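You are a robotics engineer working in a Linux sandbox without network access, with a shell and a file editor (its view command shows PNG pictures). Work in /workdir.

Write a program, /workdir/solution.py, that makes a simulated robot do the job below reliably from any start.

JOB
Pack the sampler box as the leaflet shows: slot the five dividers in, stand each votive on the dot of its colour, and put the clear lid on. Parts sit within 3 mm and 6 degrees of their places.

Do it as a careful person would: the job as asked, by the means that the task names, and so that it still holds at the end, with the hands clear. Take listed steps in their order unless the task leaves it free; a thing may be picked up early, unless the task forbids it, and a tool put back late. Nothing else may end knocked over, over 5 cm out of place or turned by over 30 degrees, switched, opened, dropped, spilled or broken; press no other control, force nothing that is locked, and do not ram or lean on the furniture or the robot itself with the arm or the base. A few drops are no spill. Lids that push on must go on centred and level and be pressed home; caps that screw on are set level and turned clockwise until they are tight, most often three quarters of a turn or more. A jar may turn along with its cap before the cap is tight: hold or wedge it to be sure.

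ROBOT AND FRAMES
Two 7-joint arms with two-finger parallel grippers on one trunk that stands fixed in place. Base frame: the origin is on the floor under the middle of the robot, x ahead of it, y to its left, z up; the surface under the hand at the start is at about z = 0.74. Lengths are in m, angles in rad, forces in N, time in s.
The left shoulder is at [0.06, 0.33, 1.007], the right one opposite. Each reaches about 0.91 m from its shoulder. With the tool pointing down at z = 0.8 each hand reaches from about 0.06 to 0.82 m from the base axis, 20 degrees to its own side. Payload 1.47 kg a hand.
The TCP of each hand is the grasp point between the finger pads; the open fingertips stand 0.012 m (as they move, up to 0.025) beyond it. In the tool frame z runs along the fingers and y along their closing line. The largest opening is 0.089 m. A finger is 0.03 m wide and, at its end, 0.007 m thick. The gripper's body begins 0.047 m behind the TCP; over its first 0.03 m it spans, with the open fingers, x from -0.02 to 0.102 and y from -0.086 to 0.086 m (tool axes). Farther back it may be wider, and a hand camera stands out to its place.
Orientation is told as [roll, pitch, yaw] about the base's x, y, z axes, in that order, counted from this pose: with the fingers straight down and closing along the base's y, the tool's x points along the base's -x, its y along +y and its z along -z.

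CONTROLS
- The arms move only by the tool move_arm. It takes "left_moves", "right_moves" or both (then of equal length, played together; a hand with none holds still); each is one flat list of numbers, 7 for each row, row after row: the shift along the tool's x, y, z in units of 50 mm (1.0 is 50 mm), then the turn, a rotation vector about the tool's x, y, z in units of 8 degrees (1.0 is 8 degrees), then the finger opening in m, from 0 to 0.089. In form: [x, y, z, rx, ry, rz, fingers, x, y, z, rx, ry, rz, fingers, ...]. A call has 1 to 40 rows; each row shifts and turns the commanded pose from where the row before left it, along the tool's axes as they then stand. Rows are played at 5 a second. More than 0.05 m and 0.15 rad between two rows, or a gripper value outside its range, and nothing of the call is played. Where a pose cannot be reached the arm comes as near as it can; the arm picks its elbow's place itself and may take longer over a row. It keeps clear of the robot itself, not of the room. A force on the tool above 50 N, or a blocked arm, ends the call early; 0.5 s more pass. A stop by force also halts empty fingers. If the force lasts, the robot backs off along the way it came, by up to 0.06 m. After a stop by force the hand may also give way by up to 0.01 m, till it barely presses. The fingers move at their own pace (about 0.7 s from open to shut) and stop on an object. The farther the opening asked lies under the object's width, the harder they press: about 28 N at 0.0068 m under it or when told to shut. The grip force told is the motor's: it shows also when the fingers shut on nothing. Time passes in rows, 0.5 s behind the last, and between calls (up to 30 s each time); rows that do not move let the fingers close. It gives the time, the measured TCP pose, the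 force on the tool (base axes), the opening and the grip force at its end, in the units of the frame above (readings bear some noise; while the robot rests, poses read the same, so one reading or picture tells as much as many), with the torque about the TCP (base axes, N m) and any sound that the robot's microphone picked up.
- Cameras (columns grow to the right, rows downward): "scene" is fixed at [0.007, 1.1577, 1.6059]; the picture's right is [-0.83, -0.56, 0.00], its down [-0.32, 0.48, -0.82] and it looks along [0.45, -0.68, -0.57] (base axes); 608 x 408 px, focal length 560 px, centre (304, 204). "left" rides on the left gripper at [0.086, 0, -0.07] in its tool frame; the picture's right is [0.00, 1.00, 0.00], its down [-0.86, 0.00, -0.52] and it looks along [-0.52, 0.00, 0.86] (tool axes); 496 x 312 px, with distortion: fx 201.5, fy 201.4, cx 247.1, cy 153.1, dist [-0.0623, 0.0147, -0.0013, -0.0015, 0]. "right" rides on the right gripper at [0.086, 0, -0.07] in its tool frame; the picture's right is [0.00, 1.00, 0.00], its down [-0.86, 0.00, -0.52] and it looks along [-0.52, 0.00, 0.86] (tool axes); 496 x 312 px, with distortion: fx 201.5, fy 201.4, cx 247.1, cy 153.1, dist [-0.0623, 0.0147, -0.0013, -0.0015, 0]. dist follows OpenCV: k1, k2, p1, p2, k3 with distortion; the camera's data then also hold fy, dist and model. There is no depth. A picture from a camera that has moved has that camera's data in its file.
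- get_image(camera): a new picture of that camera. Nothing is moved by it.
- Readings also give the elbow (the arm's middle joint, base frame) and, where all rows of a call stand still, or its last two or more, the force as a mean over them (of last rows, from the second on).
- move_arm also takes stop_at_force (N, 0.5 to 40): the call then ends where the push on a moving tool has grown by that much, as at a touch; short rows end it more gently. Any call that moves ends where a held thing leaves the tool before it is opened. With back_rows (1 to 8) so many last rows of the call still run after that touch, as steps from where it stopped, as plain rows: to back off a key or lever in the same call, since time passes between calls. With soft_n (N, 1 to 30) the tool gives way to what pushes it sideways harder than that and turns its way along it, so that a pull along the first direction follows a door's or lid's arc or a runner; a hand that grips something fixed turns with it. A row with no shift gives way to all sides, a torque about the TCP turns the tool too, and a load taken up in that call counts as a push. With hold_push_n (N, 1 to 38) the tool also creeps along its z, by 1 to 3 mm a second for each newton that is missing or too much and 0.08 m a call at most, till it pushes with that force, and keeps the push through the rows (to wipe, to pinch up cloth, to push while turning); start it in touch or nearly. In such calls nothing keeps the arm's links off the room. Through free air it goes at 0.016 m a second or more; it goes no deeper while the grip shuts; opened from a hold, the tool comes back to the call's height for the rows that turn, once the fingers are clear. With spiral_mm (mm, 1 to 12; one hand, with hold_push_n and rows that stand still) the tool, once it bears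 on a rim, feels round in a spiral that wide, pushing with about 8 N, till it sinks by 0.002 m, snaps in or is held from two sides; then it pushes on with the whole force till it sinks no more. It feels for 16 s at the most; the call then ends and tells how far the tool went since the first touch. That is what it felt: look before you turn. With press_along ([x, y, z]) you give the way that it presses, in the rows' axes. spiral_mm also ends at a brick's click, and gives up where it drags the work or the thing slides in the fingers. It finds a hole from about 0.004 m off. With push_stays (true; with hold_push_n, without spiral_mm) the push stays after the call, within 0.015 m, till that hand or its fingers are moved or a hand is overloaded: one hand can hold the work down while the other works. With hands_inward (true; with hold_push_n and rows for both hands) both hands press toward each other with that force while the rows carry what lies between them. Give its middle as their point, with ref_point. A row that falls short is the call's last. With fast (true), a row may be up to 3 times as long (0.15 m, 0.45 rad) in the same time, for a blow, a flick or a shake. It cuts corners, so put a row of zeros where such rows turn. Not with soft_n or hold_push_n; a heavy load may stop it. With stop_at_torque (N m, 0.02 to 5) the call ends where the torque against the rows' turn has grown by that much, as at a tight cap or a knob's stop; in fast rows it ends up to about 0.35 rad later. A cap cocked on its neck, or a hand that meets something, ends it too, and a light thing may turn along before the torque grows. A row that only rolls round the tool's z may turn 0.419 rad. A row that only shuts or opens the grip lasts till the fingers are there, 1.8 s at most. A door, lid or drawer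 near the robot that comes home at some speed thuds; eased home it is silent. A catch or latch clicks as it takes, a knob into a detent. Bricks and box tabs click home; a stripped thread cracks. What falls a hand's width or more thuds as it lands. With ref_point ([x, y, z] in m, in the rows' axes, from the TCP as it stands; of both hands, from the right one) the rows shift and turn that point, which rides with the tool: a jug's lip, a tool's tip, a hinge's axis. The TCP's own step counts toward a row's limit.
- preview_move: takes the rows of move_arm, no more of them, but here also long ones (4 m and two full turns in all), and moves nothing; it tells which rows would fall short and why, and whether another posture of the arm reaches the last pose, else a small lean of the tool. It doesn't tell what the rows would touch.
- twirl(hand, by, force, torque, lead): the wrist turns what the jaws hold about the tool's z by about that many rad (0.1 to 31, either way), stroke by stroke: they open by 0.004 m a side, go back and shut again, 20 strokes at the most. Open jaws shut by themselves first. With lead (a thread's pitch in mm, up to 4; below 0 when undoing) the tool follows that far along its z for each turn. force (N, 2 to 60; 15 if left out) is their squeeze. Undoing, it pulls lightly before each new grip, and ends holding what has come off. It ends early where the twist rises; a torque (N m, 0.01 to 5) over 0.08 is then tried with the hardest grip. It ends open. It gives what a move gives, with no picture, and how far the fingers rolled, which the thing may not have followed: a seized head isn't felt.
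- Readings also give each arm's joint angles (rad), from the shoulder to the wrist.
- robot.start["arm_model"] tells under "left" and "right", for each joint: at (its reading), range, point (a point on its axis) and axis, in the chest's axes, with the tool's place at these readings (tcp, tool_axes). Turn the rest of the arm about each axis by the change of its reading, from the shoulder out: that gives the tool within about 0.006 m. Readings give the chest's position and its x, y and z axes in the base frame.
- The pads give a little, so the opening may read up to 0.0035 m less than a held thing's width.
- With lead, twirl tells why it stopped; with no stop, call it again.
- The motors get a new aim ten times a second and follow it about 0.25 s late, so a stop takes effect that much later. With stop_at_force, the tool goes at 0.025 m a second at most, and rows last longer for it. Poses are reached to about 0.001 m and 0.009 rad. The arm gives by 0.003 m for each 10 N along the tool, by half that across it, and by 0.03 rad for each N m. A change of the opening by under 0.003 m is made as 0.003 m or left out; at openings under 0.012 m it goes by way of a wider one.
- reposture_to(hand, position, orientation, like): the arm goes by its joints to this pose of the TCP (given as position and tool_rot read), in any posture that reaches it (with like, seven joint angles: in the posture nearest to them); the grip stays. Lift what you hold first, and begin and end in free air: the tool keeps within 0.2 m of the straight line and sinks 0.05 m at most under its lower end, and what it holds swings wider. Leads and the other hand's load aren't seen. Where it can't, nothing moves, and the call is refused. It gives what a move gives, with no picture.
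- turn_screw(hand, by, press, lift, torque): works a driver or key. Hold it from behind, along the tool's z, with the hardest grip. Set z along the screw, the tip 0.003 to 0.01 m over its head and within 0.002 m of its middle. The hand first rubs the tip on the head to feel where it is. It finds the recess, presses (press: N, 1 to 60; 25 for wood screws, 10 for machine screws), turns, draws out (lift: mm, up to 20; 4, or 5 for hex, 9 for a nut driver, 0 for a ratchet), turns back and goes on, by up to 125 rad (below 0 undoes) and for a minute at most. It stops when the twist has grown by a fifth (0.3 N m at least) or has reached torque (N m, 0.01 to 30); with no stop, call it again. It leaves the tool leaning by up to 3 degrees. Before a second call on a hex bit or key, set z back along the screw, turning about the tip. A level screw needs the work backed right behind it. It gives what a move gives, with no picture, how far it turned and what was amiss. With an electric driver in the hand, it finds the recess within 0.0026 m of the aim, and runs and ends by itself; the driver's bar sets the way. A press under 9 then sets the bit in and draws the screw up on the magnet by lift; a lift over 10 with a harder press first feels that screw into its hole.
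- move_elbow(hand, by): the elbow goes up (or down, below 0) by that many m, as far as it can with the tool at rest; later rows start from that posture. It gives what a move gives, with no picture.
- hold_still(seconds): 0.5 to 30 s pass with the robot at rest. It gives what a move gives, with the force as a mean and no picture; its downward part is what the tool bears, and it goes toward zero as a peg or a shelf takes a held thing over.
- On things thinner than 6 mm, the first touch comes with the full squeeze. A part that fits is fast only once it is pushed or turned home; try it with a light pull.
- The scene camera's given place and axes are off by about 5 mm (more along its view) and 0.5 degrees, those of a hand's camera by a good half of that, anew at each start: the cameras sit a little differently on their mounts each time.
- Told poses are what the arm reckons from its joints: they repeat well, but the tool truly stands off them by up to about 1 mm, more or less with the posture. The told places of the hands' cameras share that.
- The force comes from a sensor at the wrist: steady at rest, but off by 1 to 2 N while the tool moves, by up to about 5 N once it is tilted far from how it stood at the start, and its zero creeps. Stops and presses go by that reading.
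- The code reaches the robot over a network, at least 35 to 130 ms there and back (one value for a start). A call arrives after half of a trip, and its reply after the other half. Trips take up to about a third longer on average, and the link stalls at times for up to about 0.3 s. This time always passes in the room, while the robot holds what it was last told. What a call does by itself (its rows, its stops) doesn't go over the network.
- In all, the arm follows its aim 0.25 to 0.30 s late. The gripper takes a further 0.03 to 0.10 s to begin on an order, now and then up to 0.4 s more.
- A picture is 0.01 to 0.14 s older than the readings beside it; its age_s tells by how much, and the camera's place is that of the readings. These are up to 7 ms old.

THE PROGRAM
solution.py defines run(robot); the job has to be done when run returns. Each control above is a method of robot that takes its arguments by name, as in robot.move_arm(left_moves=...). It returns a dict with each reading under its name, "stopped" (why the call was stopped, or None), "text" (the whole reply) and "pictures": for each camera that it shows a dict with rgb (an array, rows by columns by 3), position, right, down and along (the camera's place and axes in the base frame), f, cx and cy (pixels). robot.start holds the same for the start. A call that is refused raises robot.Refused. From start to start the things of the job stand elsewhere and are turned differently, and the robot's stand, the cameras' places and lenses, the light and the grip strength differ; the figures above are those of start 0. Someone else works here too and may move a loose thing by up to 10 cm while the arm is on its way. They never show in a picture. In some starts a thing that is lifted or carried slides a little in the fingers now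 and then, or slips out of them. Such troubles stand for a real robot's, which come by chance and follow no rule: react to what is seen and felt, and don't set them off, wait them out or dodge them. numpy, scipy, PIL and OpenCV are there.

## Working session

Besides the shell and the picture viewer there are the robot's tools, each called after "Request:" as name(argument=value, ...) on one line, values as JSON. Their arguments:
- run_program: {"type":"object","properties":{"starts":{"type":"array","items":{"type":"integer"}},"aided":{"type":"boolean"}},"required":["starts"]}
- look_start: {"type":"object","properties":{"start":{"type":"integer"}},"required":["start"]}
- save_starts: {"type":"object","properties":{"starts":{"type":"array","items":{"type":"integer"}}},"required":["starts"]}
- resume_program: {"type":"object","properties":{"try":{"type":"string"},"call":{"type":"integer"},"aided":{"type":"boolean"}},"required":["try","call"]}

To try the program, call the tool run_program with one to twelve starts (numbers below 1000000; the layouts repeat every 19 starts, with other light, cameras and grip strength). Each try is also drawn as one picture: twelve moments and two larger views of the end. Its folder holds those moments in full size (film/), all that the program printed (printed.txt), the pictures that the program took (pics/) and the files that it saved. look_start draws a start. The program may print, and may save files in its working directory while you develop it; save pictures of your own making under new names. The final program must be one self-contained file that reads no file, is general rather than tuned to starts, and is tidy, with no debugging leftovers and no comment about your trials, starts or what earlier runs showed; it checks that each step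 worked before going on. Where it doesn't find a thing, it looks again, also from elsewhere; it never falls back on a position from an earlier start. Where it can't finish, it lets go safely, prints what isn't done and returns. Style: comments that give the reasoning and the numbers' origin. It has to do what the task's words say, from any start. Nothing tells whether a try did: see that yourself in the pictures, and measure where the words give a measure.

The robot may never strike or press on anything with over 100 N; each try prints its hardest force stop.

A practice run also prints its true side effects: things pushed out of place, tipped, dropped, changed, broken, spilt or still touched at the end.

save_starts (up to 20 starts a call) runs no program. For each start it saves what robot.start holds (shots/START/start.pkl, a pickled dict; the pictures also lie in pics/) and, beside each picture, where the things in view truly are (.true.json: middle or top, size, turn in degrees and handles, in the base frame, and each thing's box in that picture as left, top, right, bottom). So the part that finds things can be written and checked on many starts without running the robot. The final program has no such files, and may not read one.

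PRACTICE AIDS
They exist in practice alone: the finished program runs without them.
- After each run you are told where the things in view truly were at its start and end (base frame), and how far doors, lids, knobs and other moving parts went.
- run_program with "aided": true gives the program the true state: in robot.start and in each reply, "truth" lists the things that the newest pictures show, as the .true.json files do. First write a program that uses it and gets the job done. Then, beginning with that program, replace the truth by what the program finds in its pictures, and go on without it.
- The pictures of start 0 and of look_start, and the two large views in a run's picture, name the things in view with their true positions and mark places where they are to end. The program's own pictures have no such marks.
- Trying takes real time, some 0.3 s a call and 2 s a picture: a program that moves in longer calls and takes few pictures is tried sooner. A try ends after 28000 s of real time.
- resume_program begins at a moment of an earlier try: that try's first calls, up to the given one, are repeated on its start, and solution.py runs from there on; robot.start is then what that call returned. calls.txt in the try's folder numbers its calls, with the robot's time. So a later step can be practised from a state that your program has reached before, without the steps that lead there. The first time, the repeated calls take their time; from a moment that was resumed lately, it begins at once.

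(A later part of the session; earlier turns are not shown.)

```bash
cd /workdir/dev; cat parts/70_job.py | sed -n 1,420p
```

```text
# ------------------------------------------------------------------------- the job
# A packed votive stands 22 mm above the dividers, so the fingers may cover 17 mm of it.
BOX_REACH = 0.017
# Between packed votives the fingers have room to open by 3 mm a side only.
NARROW, ROOMY = 2 * VOTIVE_RADIUS + 0.006, 2 * VOTIVE_RADIUS + 0.012
# A toppled votive is held 5 mm nearer to the tips, which keeps leaning fingers off the table.
TIP_HOLD = 0.005
EDGE_OPENING = DIVIDER_HIGH + 0.008        # for taking a fallen divider by its edges
FACE_WIDTHS, EDGE_WIDTHS = (0.0012, 0.005), (0.02, DIVIDER_HIGH + 0.004)      # as the fingers read them
MEETING = (0.42, 0.0, 0.90)       # where the hands meet: between the arms, over the bare table
HELD_DIVIDER = [0.001, 0.0003, 1e-6, 0.003, 0.01]         # its play between the pads: y, z, three turns
SLOTTED_DIVIDER = [0.001, 0.0004, 0.002, 1e-6, 0.02, 0.003]       # and in its grooves: x as well
MOST_TRIES = 12                   # for one step; a toppled votive takes three without any trouble
MOST_TROUBLES = 3                 # with one grip
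LEAST_GAP = 0.0018                # the arm reaches a pose to about 1 mm

# The giver's pose at the fallen divider; the taker's and the divider's where the hands meet.
Handover = collections.namedtuple("Handover", "giver grasp taker pinch_at meeting")


def pinch(tilt, depth):
    """The place and the axis, in the tool's frame, of something round held between the pads.

    The pads' middle lies on the axis, depth under the top. The thing is tilted about
    the closing line; above 0 the camera is on the upper side.
    """
    axis = np.array([np.sin(tilt), 0.0, -np.cos(tilt)])
    return PADS + depth * axis, axis


def pinch_depth(tilt, reach):
    """The depth for pinch at which the fingers' lowest corner is reach under the top."""
    return reach - 0.009 * np.cos(tilt) - 0.015 * abs(np.sin(tilt))


def votive_hold(colour, tilt, depth, beyond=0.0):
    """A pinched votive in the tool's frame, its axis this far beyond the pads' middle."""
    top, axis = pinch(tilt, depth)
    return Votive(colour, top - axis * VOTIVE_HIGH / 2 + beyond * unit(UP - axis * axis[2]), axis)


def divider_hold():
    """A divider held by its faces, in the middle.

    Tilted by 9 degrees, the camera stands 10 mm short of a short divider's end and sees
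    it as one sharp edge; of a long one it sees a notch from above.
    """
    top, axis = pinch(0.16, pinch_depth(0.16, 0.015))
    return Pose(top, axes_along(axis, (1.0, 0.0, 0.0)))


def divider_load(length, hold, widths=FACE_WIDTHS):
    return Load(hold, divider_hull(hold, length), widths)


def way_out(tool):
    """The direction nearest to straight up in which the open fingers pass what is between them."""
    return unit(UP - tool.R[:, 1] * tool.R[2, 1])


class Job(Scene):
    """The steps. Each may be begun anew after a Trouble, with or without a load in the hand."""

    def __init__(self, robot):
        super().__init__(robot)
        self.spots = []           # free places on the table, as seen for the votive in hand
        self.surveyed = False
        self.lid_home = None      # where the lid was first taken
        self.reviewed = False     # whether all votives have been measured since the box was last touched

    # ---- taking and letting go
    def close_on(self, arm, grasp, load, slack=0.003):
        """From just over the grasp: go down to within slack of it, shut the fingers, check the width."""
        arm.feel(grasp, 5)
        short_by = arm.pose.inverse() @ grasp.p
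        if np.linalg.norm(short_by) > slack:
            raise Trouble("the fingers met something on the way down")
        opening = arm.opening
        if not load.widths[0] < arm.grip(0.0) < load.widths[1]:
            arm.grip(opening)
            raise Trouble("the fingers did not find the part")
        load.hold = load.hold.shifted(short_by * [1, 0, 1])       # the fingers centre it along y
        arm.load, load.taken_at = load, arm.aim

    def take(self, arm, grasp, load, clear_at, slack=0.003):
        out = way_out(grasp)
        arm.move(grasp.shifted(out * clear_at))
        self.close_on(arm, grasp, load, slack)
        arm.move(grasp.shifted(out * (clear_at + 0.015)), step=0.012)
        arm.check_load()

    def let_go(self, arm, opening, rise):
        arm.grip(opening)
        arm.load = None
        arm.move(arm.aim.shifted(way_out(arm.aim) * rise), step=0.02)

    def put_back(self):
        """Set the load down where it was taken."""
        arm = self.use(self.carrier)
        load, out = arm.load, way_out(arm.load.taken_at)
        self.travel(arm, load.taken_at.shifted(0.045 * out))
        arm.feel(load.taken_at.shifted(-0.003 * out), 4)
        self.let_go(arm, load.widths[1] + 0.004, 0.06)

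    def recover(self):
        """See whether the load is still there, and back out upward."""
        arm = self.working
        if arm.load and arm.grip(0.0) < arm.load.widths[0]:
            if self.lid_in_hand:      # what has slipped out is first sought under the hand
                self.lid = (arm.pose @ arm.load.hold).at_height(BOARD + LID_HIGH)
            elif isinstance(arm.load.hold, Votive):
                colour, place = arm.load.hold.colour, np.r_[arm.pose.p[:2], BOARD + VOTIVE_HIGH / 2]
                if not self.votive_near(colour, place, 0.04):
                    self.votives.append(Votive(colour, place))
            else:
                self.dividers = []
            arm.load = None
            D('LOST', P(arm.pose))
        if arm.load:
            arm.load.troubles += 1
        out = way_out(arm.aim)
        arm.move(arm.aim.shifted(out * (arm.lifted(arm.aim).p[2] - arm.aim.p[2]) / out[2]), step=0.015)

    # ---- the dividers
    def take_divider(self, divider, length):
        load = divider_load(length, divider_hold())

        def grasp_at(pose):
            return min((pose @ Pose(R=turn_z(half)) @ load.hold.inverse() for half in (0, np.pi)),
                       key=lambda tool: abs(arm.twist(tool) + 0.3))

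        arm = self.use(self.nearer_arms(divider.p)[0])
        arm.opening = 0.007       # leaves 2 mm to the divider, and as much to the lid beside the rack
        self.travel(arm, grasp_at(divider).shifted(0.05 * UP) @ Pose([(length - SHORT) / 2, 0.0, 0.0]))
        self.dividers = [item for item in self.dividers if item[0] is not divider]
        divider, fit = measure_divider(arm.look(), divider, length, [0.003, 0.003, 1e-4, 1e-6, 1e-6, 0.03])
        D('rack', P(divider), F(fit))
        if fit.support < 0.6:     # bare ground supports less than half of a divider's edges
            self.dividers = []
            raise Trouble("the divider is no longer where it was")
        self.take(arm, grasp_at(divider), load, 0.045, 0.005)     # a fallen one may lie beside it

    def plan_handover(self, divider, length):
        """How to take this fallen divider by its edges and hand it over: a Handover.

        The hands form a V, each leaning by 45 degrees from its own side. They are 65 mm
        apart along the divider, which leaves 25 mm between their bodies.
        """
        room = Room(self.obstacles(), 0.0, EDGE_OPENING)          # the tips may touch the ground
        along, hold = divider.R[:, 0], divider_hold()
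        down, plans = -unit(UP - along * along[2]), []
        for (giver, taker), x, camera, yaw in itertools.product(
                itertools.permutations(self.arms), np.linspace(-1, 1, 26) * (length / 2 - 0.006),
                (-1, 1), (0.0, -0.8, 0.8)):
            middle = divider @ [x, 0.0, -DIVIDER_HIGH / 2]
            depth = np.max((divider_hull(divider, length) - middle) @ down) + 0.003
            grasp = Pose(middle + (depth - tip_reach(EDGE_OPENING)) * down, axes_along(down, camera * along))
            side = np.sign(giver.shoulder[1])
            meeting = Pose(MEETING, turn_z(yaw) @ axes_along(unit(np.array([0, -side, 1])), (side, 0, 0)))
            off_middle = np.sign(x) * min(abs(x) - 0.065, 0.0)
            pinch_at = taker.handier(meeting @ Pose([off_middle, 0, 0]), hold) @ hold.inverse()
            offer = meeting @ divider.inverse() @ grasp
            if giver.reaches(grasp) and giver.reaches(offer) and taker.reaches(pinch_at):
                gap = room.gap(grasp)
                if gap > -0.003:      # the blocks round the fingers' links are that generous
                    merit = min(gap, 0.005) - 0.02 * abs(abs(x) - 0.065) - 0.002 * abs(yaw)
                    plans.append((merit, Handover(giver, grasp, taker, pinch_at, meeting)))
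        if not plans:
            raise Trouble("the fallen divider can't be taken where it lies")
        return max(plans, key=lambda plan: plan[0])[1]

    def stand_divider(self, length):
        """A flat divider's faces can't be pinched, so one hand holds it up for the other."""
        self.find_lid()           # it stands close to the rack
        divider = self.find_fallen_divider(length)
        giver, grasp, taker, pinch_at, meeting = self.plan_handover(divider, length)
        D('handover', giver.side, P(grasp), P(meeting), P(pinch_at))
        by_edges = divider_load(length, grasp.inverse() @ divider, EDGE_WIDTHS)
        by_faces = divider_load(length, pinch_at.inverse() @ meeting)
        by_edges.troubles = by_faces.troubles = MOST_TROUBLES     # neither grip will do for the box
        places = (taker.handier(flat_pose(*spot[:2], np.pi / 2, TABLE + DIVIDER_HIGH), by_faces.hold)
                  for spot in self.bare_spots(giver, -0.05, length - 0.04))
        place = next((place for place in places if taker.reaches(place @ by_faces.hold.inverse())), None)
        if not place:
            raise Trouble("there is no place to stand the divider")
        self.use(giver).opening = EDGE_OPENING
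        self.travel(giver, grasp.shifted(0.06 * UP))
        self.take(giver, grasp, by_edges, 0.04, 0.0055)
        offer = meeting @ by_edges.hold.inverse()
        # It is carried level, since its far end would dip if the hand leaned while it turns.
        self.travel(giver, Pose(offer.p, turn_between(offer.R[:, 2], -UP) @ offer.R))
        giver.move(offer)
        giver.check_load()
        self.working, taker.opening = taker, 0.02
        self.travel(taker, pinch_at.shifted(0.04 * way_out(pinch_at)))
        self.close_on(taker, pinch_at, by_faces)
        by_faces.taken_at = place @ by_faces.hold.inverse()
        self.dividers.append((place, length))
        self.working = giver
        self.let_go(giver, EDGE_OPENING + 0.01, 0.06)
        self.put_back()

    def insert_divider(self, index):
        arm, length = self.use(self.carrier), SLOTS[index][2]
        hold = arm.load.hold

        def slot():
            return arm.handier(slot_pose(self.box, index), hold)

        self.travel(arm, (slot() @ hold.inverse()).shifted(UP * (DIVIDER_HIGH + 0.014)))
        for look in range(6):
            arm.check_load()
            view = arm.look()
            # A long divider shows only a notch, which tells its place less surely than the
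            # rack's picture did; it is gone by after a jam.
            if length == SHORT or arm.load.troubles:
                held, _ = measure_divider(view, view.tool @ arm.load.hold, length, [0.001, *HELD_DIVIDER])
            else:
                held, _ = fit_divider([view], view.tool @ arm.load.hold, length, [1e-6, *HELD_DIVIDER])
            hold = view.tool.inverse() @ held
            self.find_box(view, [divider_hull(held, length)])
            ends = slot().inverse() @ (held @ np.array([[-length / 2, 0, 0], [length / 2, 0, 0]]))
            D('held', P(hold), F(_), 'rel', P(slot().inverse() @ held))
            # The grooves' funnels catch 1.3 mm to either side, and less lengthwise.
            if look and abs(ends[:, 0].mean()) < 0.0006 and np.abs(ends[:, 1]).max() < 0.0009:
                break
            arm.move((slot() @ hold.inverse()).shifted(UP * (DIVIDER_HIGH + 0.007)))
        seat = slot() @ hold.inverse()
        for _ in range(2):        # a funnel that has to nudge the box ends the first push
            touched = arm.feel(arm.aim.at_height(seat.p[2] - 0.006), 6, 0.003) or arm.force[2] > 3
            arm.check_load()
            proud = arm.pose.p[2] - seat.p[2]
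            D('inserted', P(slot().inverse() @ arm.pose @ hold), arm.reading[arm.side + '_force'], arm.reading[arm.side + '_wrist_torque'])
            if proud < 0.020:
                break
        if 0.008 < proud < 0.020:     # with one end caught it has tipped in the fingers: take it anew
            arm.load.troubles += MOST_TROUBLES
        if not touched or proud > 0.008:
            raise Trouble("the divider did not go home")
        self.let_go(arm, 0.016, 0.05)

    def check_divider(self, index):
        """Seen from the side, a divider that stands proud or askew misses its model."""
        length = SLOTS[index][2]
        pose = slot = slot_pose(self.box, index)
        for view in self.side_views(slot, 0.2, 1.0):
            self.find_box(view, [divider_hull(slot, length)])
            slot = slot_pose(self.box, index)
            pose, fit = max((fit_divider([view], slot.shifted(rise * UP), length, SLOTTED_DIVIDER)
                             for rise in (0.0, 0.006)), key=lambda pair: pair[1].count)
            D('seat', P(slot.inverse() @ pose), F(fit))
            if fit.support > 0.6 and np.linalg.norm(pose.p - slot.p) < 0.0025:
                self.slotted.add(index)
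                return
        self.dividers.append((pose, length))
        raise Trouble("the divider does not sit in its slot")

    def slot_divider(self, index):
        length = SLOTS[index][2]
        if not self.carrier:
            divider = self.find_divider(length)
            if not divider:
                return self.stand_divider(length)
            self.take_divider(divider, length)
        self.insert_divider(index)
        self.check_divider(index)

    # ---- the votives
    def best_pose(self, arm, hold, votive, room):
        """(gap, pose): the roomiest pose in reach at which the held votive is this one."""
        best, in_tool = (-np.inf, -np.inf, None), hold.frame.inverse()
        for spin in np.radians(np.arange(0, 360, 3)):
            tool = votive.frame @ Pose(R=turn_z(spin)) @ in_tool
            if tool.R[2, 2] > -0.3 or abs(tool.R[2, 1]) > 0.5:
                continue
            if arm.reaches(tool) and arm.reaches(tool.shifted(0.085 * way_out(tool))):
                gap = room.gap(tool)
                turning = np.linalg.norm(arm.aim.step_to(tool)[3:]) + abs(arm.twist(tool))
                merit = min(gap, 0.007) - 0.0002 * turning - 0.004 * abs(tool.R[2, 1])
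                best = max(best, (merit, gap, tool), key=lambda item: item[0])
        return best[1:]

    def on_dot(self, index):
        return Votive(CELLS[index][1], cell_point(self.box, index, FLOOR + VOTIVE_HIGH / 2))

    def opening_for(self, votive):
        return NARROW if self.in_box(votive.middle) else ROOMY

    def room_at(self, votive, opening):
        """The boards are not mapped, so only a place that was seen bare counts as lower than they."""
        bare = any(np.linalg.norm((votive.middle - spot)[:2]) < 0.015 for spot in self.bare)
        return Room(self.obstacles(but=votive), TABLE if bare else BOARD, opening)

    def set_down_poses(self, arm, hold, lying):
        """(votive, tool) for setting the held votive down on the bare table."""
        axes, height = (ring(12), FOOT_RADIUS) if lying else ([UP], VOTIVE_HIGH / 2)
        for spot, axis in itertools.product(self.spots, axes):
            votive = Votive(hold.colour, spot + height * UP, axis)
            gap, tool = self.best_pose(arm, hold, votive, self.room_at(votive, ROOMY))
            if gap > 0.004 and (not lying or self.can_stand(votive)):
                yield votive, tool

    def can_stand(self, votive):
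        """Whether this lying votive could be taken with a lean of 30 degrees and stood with one of 60."""
        hold = votive_hold(votive.colour, np.radians(60), 0.012, TIP_HOLD)
        return any(self.best_pose(arm, hold, votive, self.room_at(votive, ROOMY))[0] > 0.004
                   and next(self.set_down_poses(arm, hold, False), None) for arm in self.arms)

    def plan_direct(self, votive, index):
        """(arm, hold) for a grasp that also fits in the cell, or None."""
        at_start = self.room_at(votive, self.opening_for(votive))
        in_box = Room(self.obstacles(but=votive), BOARD, NARROW)
        plans = []
        for tilt, arm in itertools.product(np.radians([0, 10, 20, -10]), self.arms):
            hold = votive_hold(votive.colour, tilt, pinch_depth(tilt, BOX_REACH))
            gap = self.best_pose(arm, hold, votive, at_start)[0]
            if gap > LEAST_GAP:
                gap = min(gap, self.best_pose(arm, hold, self.on_dot(index), in_box)[0])
            if gap > LEAST_GAP:   # room comes first, then a plain grasp, then keeping to one arm
                merit = min(gap, 0.0035) - 0.002 * abs(tilt) + 0.0006 * (arm is self.working)
                plans.append((merit, arm, hold))
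        return max(plans, key=lambda plan: plan[0])[1:] if plans else None

    def plan_aside(self, votive):
        """(arm, hold) for a grasp with which the votive can be stood, or else laid, on the table."""
        at_start = self.room_at(votive, self.opening_for(votive))
        plans = []
        depths = [0.010] if votive.upright else [0.022, 0.012, 0.034, 0.043]
        for arm, tilt, depth in itertools.product(self.arms, np.radians(np.arange(-40, 150, 10)), depths):
            hold = votive_hold(votive.colour, tilt, depth, 0.0 if votive.upright else TIP_HOLD)
            gap = self.best_pose(arm, hold, votive, at_start)[0]
            if gap > LEAST_GAP:   # the left arm has no wall beside it
                plans.append((min(gap, 0.006) - 0.002 * abs(tilt) + 0.002 * (arm is self.left), arm, hold))
        plans.sort(key=lambda plan: -plan[0])
        if plans and not self.spots:
            self.spots = self.bare_spots(self.nearer_arms(votive.middle)[0])
        for lying, (_, arm, hold) in itertools.product((False, True), plans):
            if next(self.set_down_poses(arm, hold, lying), None):
                return arm, hold
        return None

    def choose_votive(self, index):
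        """(votive, arm, hold): a votive for this cell, or else one that stands in its way."""
        colour = CELLS[index][1]
        first = self.find_votive(colour, self.on_dot(index).middle)
        near = sorted(self.votives, key=lambda votive: np.linalg.norm(votive.middle - first.middle))
        for seen in ([votive for votive in near if votive.colour == colour]
                     + [votive for votive in near[:4] if votive.colour != colour]):
            votive = self.votive_near(seen.colour, seen.middle, 0.02)     # each look renews the list
            if votive and not votive.sure:
                votive = self.inspect(votive)
            if not votive:
                continue
            plan = self.plan_direct(votive, index) if votive.colour == colour else None
            if plan := plan or self.plan_aside(votive):
                return self.votive_near(votive.colour, votive.middle, 0.02) or votive, *plan
        raise Trouble(f"the {colour} votive can't be taken where it is")

    def take_votive(self, index):
        self.spots = []
        votive, arm, hold = self.choose_votive(index)
        self.use(arm).opening = self.opening_for(votive)
        gap, grasp = self.best_pose(arm, hold, votive, self.room_at(votive, arm.opening))
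        D('plan', arm.side, V(votive), 'hold', V(hold), 'gap %.1f' % (gap * 1e3))
        if not grasp:
            raise Trouble("the votive is out of reach")
        self.travel(arm, grasp.shifted(0.085 * way_out(grasp)))
        view = arm.look()
        self.note_votives(view, Chart(votive.middle - 0.14, votive.middle + 0.14, 0.0025))
        votive = self.votive_near(votive.colour, votive.middle, 0.008)
        if not (votive and votive.sure):
            raise Trouble("the votive is no longer where it was")
        votive.sure = False       # if the grasp fails, it has to be looked at anew
        seen = votive
        # One picture tells the height to about 2 mm, which is enough to tell what it stands on.
        rise = min([FLOOR] if self.in_box(votive.middle) else [TABLE, BOARD],
                   key=lambda z: abs(z - votive.foot[2])) - votive.foot[2]
        D('near', V(votive), 'rise %.1f' % (rise * 1e3))
        if votive.upright and abs(rise) < 0.003:
            clear = in_front(view, votive, self.votives + self.packed())
            fitted, _ = fit_votive([clear], votive.shifted(rise * UP), KNOWN_LEVEL, 0.003)
            votive = Votive(votive.colour, fitted.middle)
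        gap, grasp = self.best_pose(arm, hold, votive, self.room_at(seen, arm.opening))
        if gap < LEAST_GAP / 2:
            raise Trouble("there is no longer room round the votive")
        self.travel(arm, grasp.shifted(0.085 * way_out(grasp)))
        self.take(arm, grasp, Load(hold, hold.hull(), (0.031, 0.041)), 0.045)
        self.votives.remove(seen)

    def see_held_votive(self, arm):
        """A picture, and the votive in the tool's frame. Its depth hardly shows in the picture."""
        arm.check_load()
        view = arm.look()
        as_taken = arm.load.hold.moved(view.tool)
        held, fit = fit_votive([view], as_taken, KNOWN_LEVEL, 0.005)
        D('held', V(held.moved(view.tool.inverse())), F(fit))
        if fit.support < 0.65:    # it may have slid or turned between the pads
            slid, better = fit_votive([view], as_taken, [0.004, 0.004, 0.003, 0.15, 0.15], 0.008)
            D('slid', V(slid.moved(view.tool.inverse())), F(better))
            if better.support > fit.support + 0.2:
                held = slid
            elif fit.support < 0.4:
                held = as_taken
        return view, held.moved(view.tool.inverse())

    def lower(self, arm, tool):
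        """Set the load down, with the tool at about this pose."""
        arm.feel(tool.shifted(-0.004 * UP), 4)
        arm.check_load()
        D('lowered', P(tool.inverse() @ arm.pose), arm.reading[arm.side + '_force'])
        if arm.pose.p[2] - tool.p[2] > 0.012:
            raise Trouble("the votive met something on the way down")

    def set_votive_in(self, index):
        """True if the held votive could be stood in its cell."""
        arm = self.use(self.carrier)
        hold = arm.load.hold
        for look in range(3):
            gap, tool = self.best_pose(arm, hold, self.on_dot(index), Room(self.obstacles(), BOARD, NARROW))
            D('place gap %.1f' % (gap * 1e3))
```

```bash
cd /workdir/dev; cat parts/70_job.py | sed -n 420,630p; cat parts/50_arm.py
```

```text
            D('place gap %.1f' % (gap * 1e3))
            if gap < LEAST_GAP * 0.7:
                return False
            self.travel(arm, tool.shifted(UP * (OVER_ALL - FLOOR)))
            if look < 2:
                view, hold = self.see_held_votive(arm)
                self.find_box(view, [hold.moved(view.tool).hull()])
        self.lower(arm, tool)
        self.let_go(arm, NARROW, 0.085)
        self.votives.append(self.on_dot(index))
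        view = arm.look()
        self.find_box(view)
        self.check_votive([view], index, self.votives.pop(), 0.0018)
        return True

    def set_votive_aside(self):
        arm = self.use(self.carrier)
        self.spots = self.spots or self.bare_spots(arm)
        standing, lying = (self.set_down_poses(arm, arm.load.hold, lying) for lying in (False, True))
        votive, tool = next(itertools.chain(standing, lying), (None, None))
        if not votive:
            raise Trouble("there is no place to set the votive down")
        D('aside', V(votive))
        self.travel(arm, arm.lifted(tool))
        _, hold = self.see_held_votive(arm)
        tool = self.best_pose(arm, hold, votive, self.room_at(votive, ROOMY))[1] or tool
        self.travel(arm, tool.shifted(0.03 * UP))
        self.lower(arm, tool)
        self.let_go(arm, ROOMY, 0.06)
        self.votives.append(votive)

    def check_votive(self, views, index, guess, tolerance):
        """Count the cell as filled if its votive stands on the dot, else the votive as loose."""
        self.filled.pop(index, None)
        votive, fit = fit_top([in_front(view, guess, self.votives) for view in views], guess)
        off = np.linalg.norm(votive.middle - self.on_dot(index).middle)
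        D('check', index, V(votive.moved(self.box.inverse())), F(fit), 'off %.1f' % (off * 1e3))
        votive.sure = fit.support > 0.55
        if votive.sure and off < tolerance:
            self.filled[index] = votive.moved(self.box.inverse())
        else:
            self.votives.append(votive)

    def review_box(self):
        """Measure all packed votives again, from two sides."""
        views, hidden = [], [knob_hull(self.lid)] if self.closed else []
        for view in self.close_views(self.box @ (FLOOR * UP), 0.25, (-1.2, 1.2)):
            self.find_box(view, hidden)
            views.append(view.without(hidden))
        if not views:
            raise Trouble("the box is out of the arm's reach")
        for index, votive in list(self.filled.items()):
            self.check_votive(views, index, votive.moved(self.box), 0.0028 if self.closed else 0.0023)
        self.reviewed = True

    def stand_votive(self, index):
        """A far or toppled votive is first set down on the table, and then taken anew."""
        self.reviewed = False
        if not self.carrier:
            self.take_votive(index)
        if self.carrier.load.hold.colour != CELLS[index][1] or not self.set_votive_in(index):
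            self.set_votive_aside()

    # ---- the lid
    def take_lid(self):
        self.find_lid()
        self.lid_home = self.lid_home or self.lid
        room = Room(self.obstacles(but=self.lid), BOARD, 0.04)
        plans = []
        tilts, spins = np.radians([0, 8, 16, 24]), np.radians(np.arange(0, 360, 10))
        for arm, tilt, spin in itertools.product(self.arms, tilts, spins):
            top, axis = pinch(tilt, pinch_depth(tilt, 0.019))
            hold = Pose(top - KNOB_HIGH * axis, axes_along(axis) @ turn_z(spin))
            grasp, seat = self.lid @ hold.inverse(), self.lid_seat(arm, hold) @ hold.inverse()
            if all(arm.reaches(pose) and arm.reaches(pose.shifted(0.08 * UP)) and room.gap(pose) > 0.003
                   for pose in (grasp, seat)):
                cost = 10 * tilt + abs(np.cos(spin)) + 0.3 * (abs(arm.twist(grasp)) + abs(arm.twist(seat)))
                plans.append((cost, arm, hold))
        if not plans:
            raise Trouble("the lid is out of reach")
        _, arm, hold = min(plans, key=lambda plan: plan[0])
        self.use(arm).opening = 0.04
        self.travel(arm, (self.lid @ hold.inverse()).shifted(0.07 * UP))
        lid, fit = fit_lid([arm.look()], self.lid, [0.003, 0.003, 0.0005, 1e-6, 1e-6, 0.02], (4, 3, 2))
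        D('lid before', P(lid), F(fit), 'hold', P(hold))
        if fit.support < 0.45:
            raise Trouble("the lid is no longer where it was")
        self.closed = False
        self.take(arm, lid @ hold.inverse(), Load(hold, lid_hull(hold), (0.018, 0.028), LID_HAZE), 0.03)

    def lid_seat(self, arm, hold):
        return arm.handier(self.box @ Pose((LEDGE + LID_HIGH) * UP), hold)

    def put_lid_on(self):
        if not self.carrier:
            self.take_lid()
            if self.in_box(self.lid.p, 0.1) and self.lid.p[2] > LEDGE + LID_HIGH - 0.005:
                self.reviewed = False     # it lay on the box, so it may have struck the votives
                return
        arm = self.use(self.carrier)
        hold = arm.load.hold
        self.travel(arm, (self.lid_seat(arm, hold) @ hold.inverse()).shifted(UP * (OVER_ALL - LEDGE)))
        for look in range(7):
            arm.check_load()
            view = arm.look()
            held, fit = fit_held_lid(view, arm.load.hold)
            hold = view.tool.inverse() @ held
            self.find_box(view, [knob_hull(held)])
            seat = self.lid_seat(arm, hold)
            corners = lid_hull(seat.inverse() @ held) - lid_hull(Pose())
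            D('held lid', P(hold), F(fit), 'rel', P(seat.inverse() @ held))
            if look and np.abs(corners[::2, :2]).max() < 0.0008:
                break
            arm.move((seat @ hold.inverse()).shifted(UP * (RIM - LEDGE + 0.005)), step=0.012)
        tool = seat @ hold.inverse()
        arm.feel(arm.aim.at_height(tool.p[2] - 0.012), 10, 0.003)
        arm.check_load()
        D('lid down', P(tool.inverse() @ arm.pose), arm.reading[arm.side + '_force'], arm.reading[arm.side + '_wrist_torque'])
        if not -0.004 < arm.pose.p[2] - tool.p[2] < 0.005:
            raise Trouble("the lid did not go down over the rim")
        self.lid = seat
        self.let_go(arm, 0.04, 0.07)
        view = arm.look(LID_HAZE)
        self.find_box(view, [knob_hull(seat)])
        lid, fit = fit_lid([view], seat, [0.002, 0.002, 0.002, 0.02, 0.02, 0.02])
        D('lid on', P(self.lid_seat(arm, hold).inverse() @ lid), F(fit))
        if fit.support < 0.4 or np.abs(lid_hull(lid) - lid_hull(self.lid_seat(arm, hold))).max() > 0.005:
            raise Trouble("the lid does not sit on the box")
        self.closed, self.reviewed = True, False

    def take_lid_off(self):
        if not self.carrier:
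            self.take_lid()
        arm = self.carrier
        self.lid = arm.handier(self.lid_home, arm.load.hold)
        arm.load.taken_at = self.lid @ arm.load.hold.inverse()
        self.put_back()

    # ---- all in order
    def survey(self):
        for view in itertools.islice(self.wide_views([self.left]), 3):
            self.note_votives(view, Chart(*WHOLE_TABLE, 0.0025))
        self.surveyed = True

    def next_step(self):
        """The leaflet's first step that is still open, as (what it does, method, arguments)."""
        if self.carrier and self.carrier.load.troubles >= MOST_TROUBLES:
            return "put a part back to take it anew", self.put_back, []
        for arm in self.arms:
            if arm.mount is TOLD_MOUNT:
                return f"measure the {arm.side} camera", self.calibrate, [arm]
            if not self.surveyed:
                return "look for the votives", self.survey, []
        for index in sorted(set(range(len(SLOTS))) - self.slotted):
            return f"slot in divider {index + 1}", self.slot_divider, [index]
        empty = sorted(set(range(len(CELLS))) - set(self.filled))
        if self.lid_in_hand and not self.reviewed or self.closed and empty:
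            return "take the lid off again", self.take_lid_off, []
        if empty:
            index = empty[0]
            return f"stand votive {index + 1} ({CELLS[index][1]}) on its dot", self.stand_votive, [index]
        if not self.reviewed:
            return "check the packed box", self.review_box, []
        return None if self.closed else ("put the lid on", self.put_lid_on, [])

    def work(self):
        """Take step after step. Gives the step that could not be done, if any."""
        for arm in self.arms:
            with contextlib.suppress(Trouble):
                arm.reposture(self.parking(arm))
        tries = collections.Counter()
        while step := self.next_step():
            name, method, arguments = step
            tries[name] += 1
            if tries[name] > MOST_TRIES:
                return name
            try:
                method(*arguments)
            except Trouble as trouble:
                print(f"{name}: {trouble}")
                with contextlib.suppress(Trouble):    # the next try begins by rising as well
                    self.recover()
        return None

    def leave(self):
        """Put back what is still held, and take the hands away."""
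        for _ in range(MOST_TROUBLES):
            try:
                if self.carrier:
                    self.put_back()
                return self.park(self.working or self.left)
            except Trouble as trouble:
                print(f"take the hands away: {trouble}")


def run(robot):
    job = Job(robot)
    failed = job.work()
    job.leave()
    if failed:
        print(f"Not finished: could not {failed}. Dividers in: {len(job.slotted)} of {len(SLOTS)}; "
              f"votives on their dots: {len(job.filled)} of {len(CELLS)}; "
              f"lid {'on' if job.closed else 'not on'}.")
    else:
        print("The box is packed and closed.")
# -------------------------------------------------------------------------- motion
# From the arm's model: the lengths from shoulder to elbow and on to the wrist, the angle
# by which the forearm's axis dips under that second line, and where the wrist's middle
# lies from the TCP. Of the full span of 0.649 m the last 15 mm are left unused, since an
# arm that is almost straight is slow and coarse.
UPPER_ARM, FOREARM, FOREARM_DIP = 0.2977, 0.3512, 0.2225
WRIST_BACK, WRIST_SIDE, ARM_SPAN = 0.247, 0.076, 0.634
# The last joint ends at 3.05 rad, and beyond 2.45 rad the arm swings its elbow out
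# to spare it, which could bring the forearm to the wall beside the table.
MOST_TWIST = 2.45
# That wall stands as near as y = -0.51, and the elbow's housing reaches 0.1 m from its middle.
ELBOW_LIMIT = -0.37
POST_GAP = 0.21                   # an elbow nearer to the base axis meets the post between the shoulders
NEAREST = 0.27                    # and so may the camera of a hand whose x is less than this
OVER_ALL = BOARD + VOTIVE_HIGH + WICK + 0.010     # what is carried passes above this height
CARRY_HEIGHT = TABLE + 0.135      # the TCP's least height on the way; it also gives a good view


class Load:
    """What a hand holds: its pose or Votive and its corners, both in the tool's frame.

    widths are the openings between which the fingers may come to rest on it.
    """

    def __init__(self, hold, hull, widths, haze=0.0):
        self.hold, self.hull, self.widths, self.haze = hold, hull, widths, haze
        self.taken_at = None      # the tool's pose when it was taken
        self.troubles = 0         # how often something has gone wrong with it in this grip


class Arm:
    """One arm with its camera.

    The tool's orientation is planned as a lean from the vertical and a twist about
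    it. Twist 0 has the camera on the side away from the shoulder, which is the middle
    of the last joint's range; paths never twist through the half turn. lane(arm) gives
    the range of y in which the hand and the wrist have to stay.
    """

    def __init__(self, robot, side, lane):
        self.robot, self.side, self.lane = robot, side, lane
        start = robot.start
        model = start["arm_model"][side]
        chest = Pose(start["chest position"], np.array(start["chest axes"]).T)
        self.shoulder = chest @ model["point"][0]
        self.first_joint_sense = np.sign(model["axis"][0][2])
        self.last_joint_sense = -np.sign(np.dot(model["axis"][6], model["tool_axes"][2]))
        self.reading = start
        self.slides = []          # how far along its view from TOLD_MOUNT each picture was told
        self.aim = self.tool_at(start["pictures"][side])      # the commanded pose, from which rows count
        self.opening = WIDE_OPEN
        self.mount, self.tint = TOLD_MOUNT, None      # both are measured in the first pictures
        self.load = None
        self.unreached = []       # poses of which the arm has fallen short

    @property
    def pose(self):
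        turned = Rotation.from_euler("xyz", self.reading[self.side + "_tool_rot"])
        return Pose(self.reading[self.side + "_position"], turned.as_matrix() @ TOOL_DOWN)

    @property
    def width(self):
        return self.reading[self.side + "_grip_width"]

    @property
    def force(self):
        return np.array(self.reading[self.side + "_force"])

    @property
    def joints(self):
        return self.reading[self.side + "_joint angles"]

    def tool_at(self, picture):
        """The tool's pose by the camera's told place, which has less noise than the tool's reading.

        That place may lie some mm along the view from TOLD_MOUNT; the readings tell how far.
        """
        camera = camera_pose(picture)
        self.slides.append(((self.pose @ TOLD_MOUNT).inverse() @ camera.p)[2])
        return camera @ Pose(-np.median(self.slides) * UP) @ TOLD_MOUNT.inverse()

    def bearing(self, point):
        return np.arctan2(point[1] - self.shoulder[1], point[0] - self.shoulder[0])

    def posed(self, point, twist=0.0, lean=0.0):
        """The tool at a point with this twist, leaning away from the shoulder."""
        bearing = self.bearing(point)
        return Pose(point, turn(lean * heading(bearing - np.pi / 2))
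                    @ turn_z(bearing + np.pi + twist) @ TOOL_DOWN)

    def posture(self, pose):
        """With the elbow up: the span from shoulder to wrist, the wrist's bend, the twist, the elbow."""
        along = pose.R[:, 2]
        flange = forearm = pose.p - WRIST_BACK * along - self.shoulder
        for _ in range(4):
            side = unit(forearm - along * (forearm @ along))
            wrist = flange - WRIST_SIDE * side
            span, out = np.linalg.norm(wrist), unit(wrist)
            cosine = (span ** 2 + FOREARM ** 2 - UPPER_ARM ** 2) / (2 * span * FOREARM)
            dip, down = np.arccos(np.clip(cosine, -1, 1)), -unit(UP - out * out[2])
            forearm = np.cos(dip + FOREARM_DIP) * out + np.sin(dip + FOREARM_DIP) * down
        twist = np.arctan2(np.cross(pose.R[:, 0], side) @ along, pose.R[:, 0] @ side)
        bend = np.arccos(np.clip(forearm @ along, -1, 1)) * np.sign(side @ out)
        return span, bend, twist, self.shoulder + wrist - FOREARM * (np.cos(dip) * out + np.sin(dip) * down)

    def twist(self, pose):
        return self.posture(pose)[2]

    def elbow_aside(self):
        """How far the elbow stands from where it would be at its highest."""
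        return np.linalg.norm(self.reading[self.side + "_elbow"] - self.posture(self.pose)[3])

    def reaches(self, pose):
        low, high = self.lane(self)
        hand = (pose.p, pose @ (-WRIST_BACK * UP))
        if pose.p[0] < NEAREST or not all(low < point[1] < high for point in hand):
            return False
        # A wrist that is nearly straight swings wildly for a small turn of the tool.
        span, bend, twist, elbow = self.posture(pose)
        return (0.22 < span < ARM_SPAN and bend > 0.35 and abs(twist) < MOST_TWIST
                and elbow[1] > ELBOW_LIMIT and np.linalg.norm(elbow[:2]) > POST_GAP
                and not any(np.linalg.norm(pose.step_to(other) / np.repeat([0.05, 0.5], 3)) < 1
                            for other in self.unreached))

    def handier(self, place, hold):
        """This place for a held thing or the same turned by half a turn, whichever suits the arm."""
        def cost(pose):
            tool = pose @ hold.inverse()
            as_now = tool.R[:, 0] @ self.aim.R[:, 0] > 0.99
            return abs(self.twist(tool)) + 10 * (not self.reaches(tool)) - as_now

        return min(place, place @ Pose(R=turn_z(np.pi)), key=cost)

    def path(self, start, goal, step, turn_step):
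        """Poses along a straight line, with the twist kept within the last joint's range."""
        twist0, twist1 = self.twist(start), self.twist(goal)
        lean0, lean1 = (Rotation.from_matrix(turn_between(-UP, pose.R[:, 2])).as_rotvec()
                        for pose in (start, goal))
        joint = self.last_joint_sense * self.joints[6]
        if start is self.aim:
            twist0 = joint + wrap(twist0 - joint)
        yaw0, yaw1 = (Pose(R=turn(-lean) @ pose.R).yaw for pose, lean in ((start, lean0), (goal, lean1)))
        swing = twist1 - twist0 + wrap(yaw1 - yaw0 - twist1 + twist0)
        size = max(np.linalg.norm(goal.p - start.p) / step,
                   (abs(swing) + np.linalg.norm(lean1 - lean0)) / turn_step)
        # Starting and ending at half speed keeps the load from jerking in the fingers.
        pace = np.r_[0.5, np.ones(int(size)), 0.5] if size > 0.5 else np.ones(1)
        return [Pose(start.p + share * (goal.p - start.p),
                     turn(lean0 + share * (lean1 - lean0)) @ turn_z(yaw0 + share * swing)
                     @ turn_z(np.pi) @ TOOL_DOWN)
                for share in np.cumsum(pace) / pace.sum()]

    def play(self, poses, **options):
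        """Send the poses as rows. Gives the reason if the call was stopped."""
        for first in range(0, len(poses), 40):
            way, rows = [self.aim, *poses[first:first + 40]], []
            for step in map(Pose.step_to, way, way[1:]):
                rows += map(float, [*step[:3] / 0.05, *step[3:] / np.radians(8), self.opening])
            try:
                self.reading = self.robot.move_arm(**{self.side + "_moves": rows}, **options)
            except self.robot.Refused as refusal:
                raise Trouble(f"the {self.side} arm refused: {refusal}") from refusal
            self.aim = way[-1]
            if self.reading["stopped"] or "out of reach" in self.reading["text"]:
                self.aim = self.pose  # as the robot itself does then
                return self.reading["stopped"] or "a pose is out of reach"
            # The pose is reached in steps of 1 mm, so only part of a miss is a true offset;
            # under a push it is the arm giving way.
            if np.linalg.norm(self.force) < 4:
                self.aim = self.aim.nudged(0.3 * self.aim.step_to(self.pose))
        return None

    def check_stop(self, stopped, goal):
        if self.reading["stopped"]:
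            raise Trouble(f"the {self.side} arm: {stopped}")
        if stopped:
            self.unreached.append(goal)
            raise FellShort(f"the {self.side} arm: {stopped}")

    def move(self, *goals, step=0.04, turn_step=0.14):
        """Go through free air by way of these poses and come to rest.

        Near the post the arm swings its elbow aside, and would keep it so all the way to
        the wall. While it is aside, the way is gone in short legs and the elbow raised.
        """
        poses = [self.aim]
        for goal in goals:
            poses += self.path(poses[-1], goal, step, turn_step)
        poses = poses[1:]
        while len(poses) > 10 and self.elbow_aside() > 0.05:
            with contextlib.suppress(self.robot.Refused):
                self.reading = self.robot.move_elbow(hand=self.side, by=0.2)
                D('  elbow', self.side, np.round(self.reading[self.side + '_elbow'], 2), np.round(self.joints, 1), 'aside %.2f' % self.elbow_aside(), self.reading['time_s'], P(self.aim.inverse() @ self.pose))
            if self.elbow_aside() > 0.05:
                self.check_stop(self.play(poses[:6]), goals[-1])
                poses = poses[6:]
        self.check_stop(self.play(poses + poses[-1:]), goals[-1])

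    def reposture(self, goal):
        """Go by the joints to a high pose, into the plain posture with the elbow up.

        Left to itself the elbow drifts, and the first joint may then run into its end.
        """
        like = [self.first_joint_sense * self.bearing(goal.p), 0.2, 0.0, 1.7, 0.0, 1.2,
                self.last_joint_sense * self.twist(goal)]
        try:
            self.reading = self.robot.reposture_to(
                hand=self.side, position=goal.p.tolist(), like=[float(q) for q in like],
                orientation=Rotation.from_matrix(goal.R @ TOOL_DOWN).as_euler("xyz").tolist())
        except self.robot.Refused:
            return self.move(goal)
        self.aim = self.pose if self.reading["stopped"] else goal

    def lifted(self, pose):
        """The pose raised till the gripper and its load pass over everything on the table."""
        corners = [gripper_corners(self.opening)] + ([self.load.hull] if self.load else [])
        lowest = (pose @ np.concatenate(corners))[:, 2].min()
        return pose.shifted(UP * max(0.0, CARRY_HEIGHT - pose.p[2], OVER_ALL - lowest))

    def feel(self, goal, force, step=0.005):
        """Go slowly toward the goal. True if something was met on the way."""
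        stopped = self.play(self.path(self.aim, goal, step, 0.03), stop_at_force=force)
        if stopped and "as was asked" not in stopped:
            self.check_stop(stopped, goal)
        return bool(stopped)

    def grip(self, opening):
        self.opening = opening
        self.play([self.aim] * 2)
        return self.width

    def check_load(self):
        if self.width < self.load.widths[0]:
            raise Trouble("the part slipped out of the fingers")

    def look(self, haze=0.0):
        picture = self.robot.get_image(camera=self.side)["pictures"][self.side]
        haze = self.load.haze if self.load else haze
        view = View(picture, self.tool_at(picture), self.mount, self.width, self.tint, haze)
        self.tint = view.tint
        return view

    def viewpoint(self, target, distance, twist, lean=0.0, slant=0.35):
        """A pose that shows the target, slant rad from the tool's z toward the fingers.

        The fingers hide what lies beyond 0.65 rad. The tool leans more if it has to.
        """
        for extra in np.arange(0, 0.9, 0.05):
            axes = self.posed(target, twist, lean + extra).R
            ray = axes @ [-np.sin(slant), 0, np.cos(slant)]
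            pose = Pose(target - distance * ray - axes @ self.mount.p, axes)
            if pose.p[2] < CARRY_HEIGHT:
                pose = pose.shifted(ray * (CARRY_HEIGHT - pose.p[2]) / ray[2])
            if self.reaches(pose):
                return pose
        return None
```

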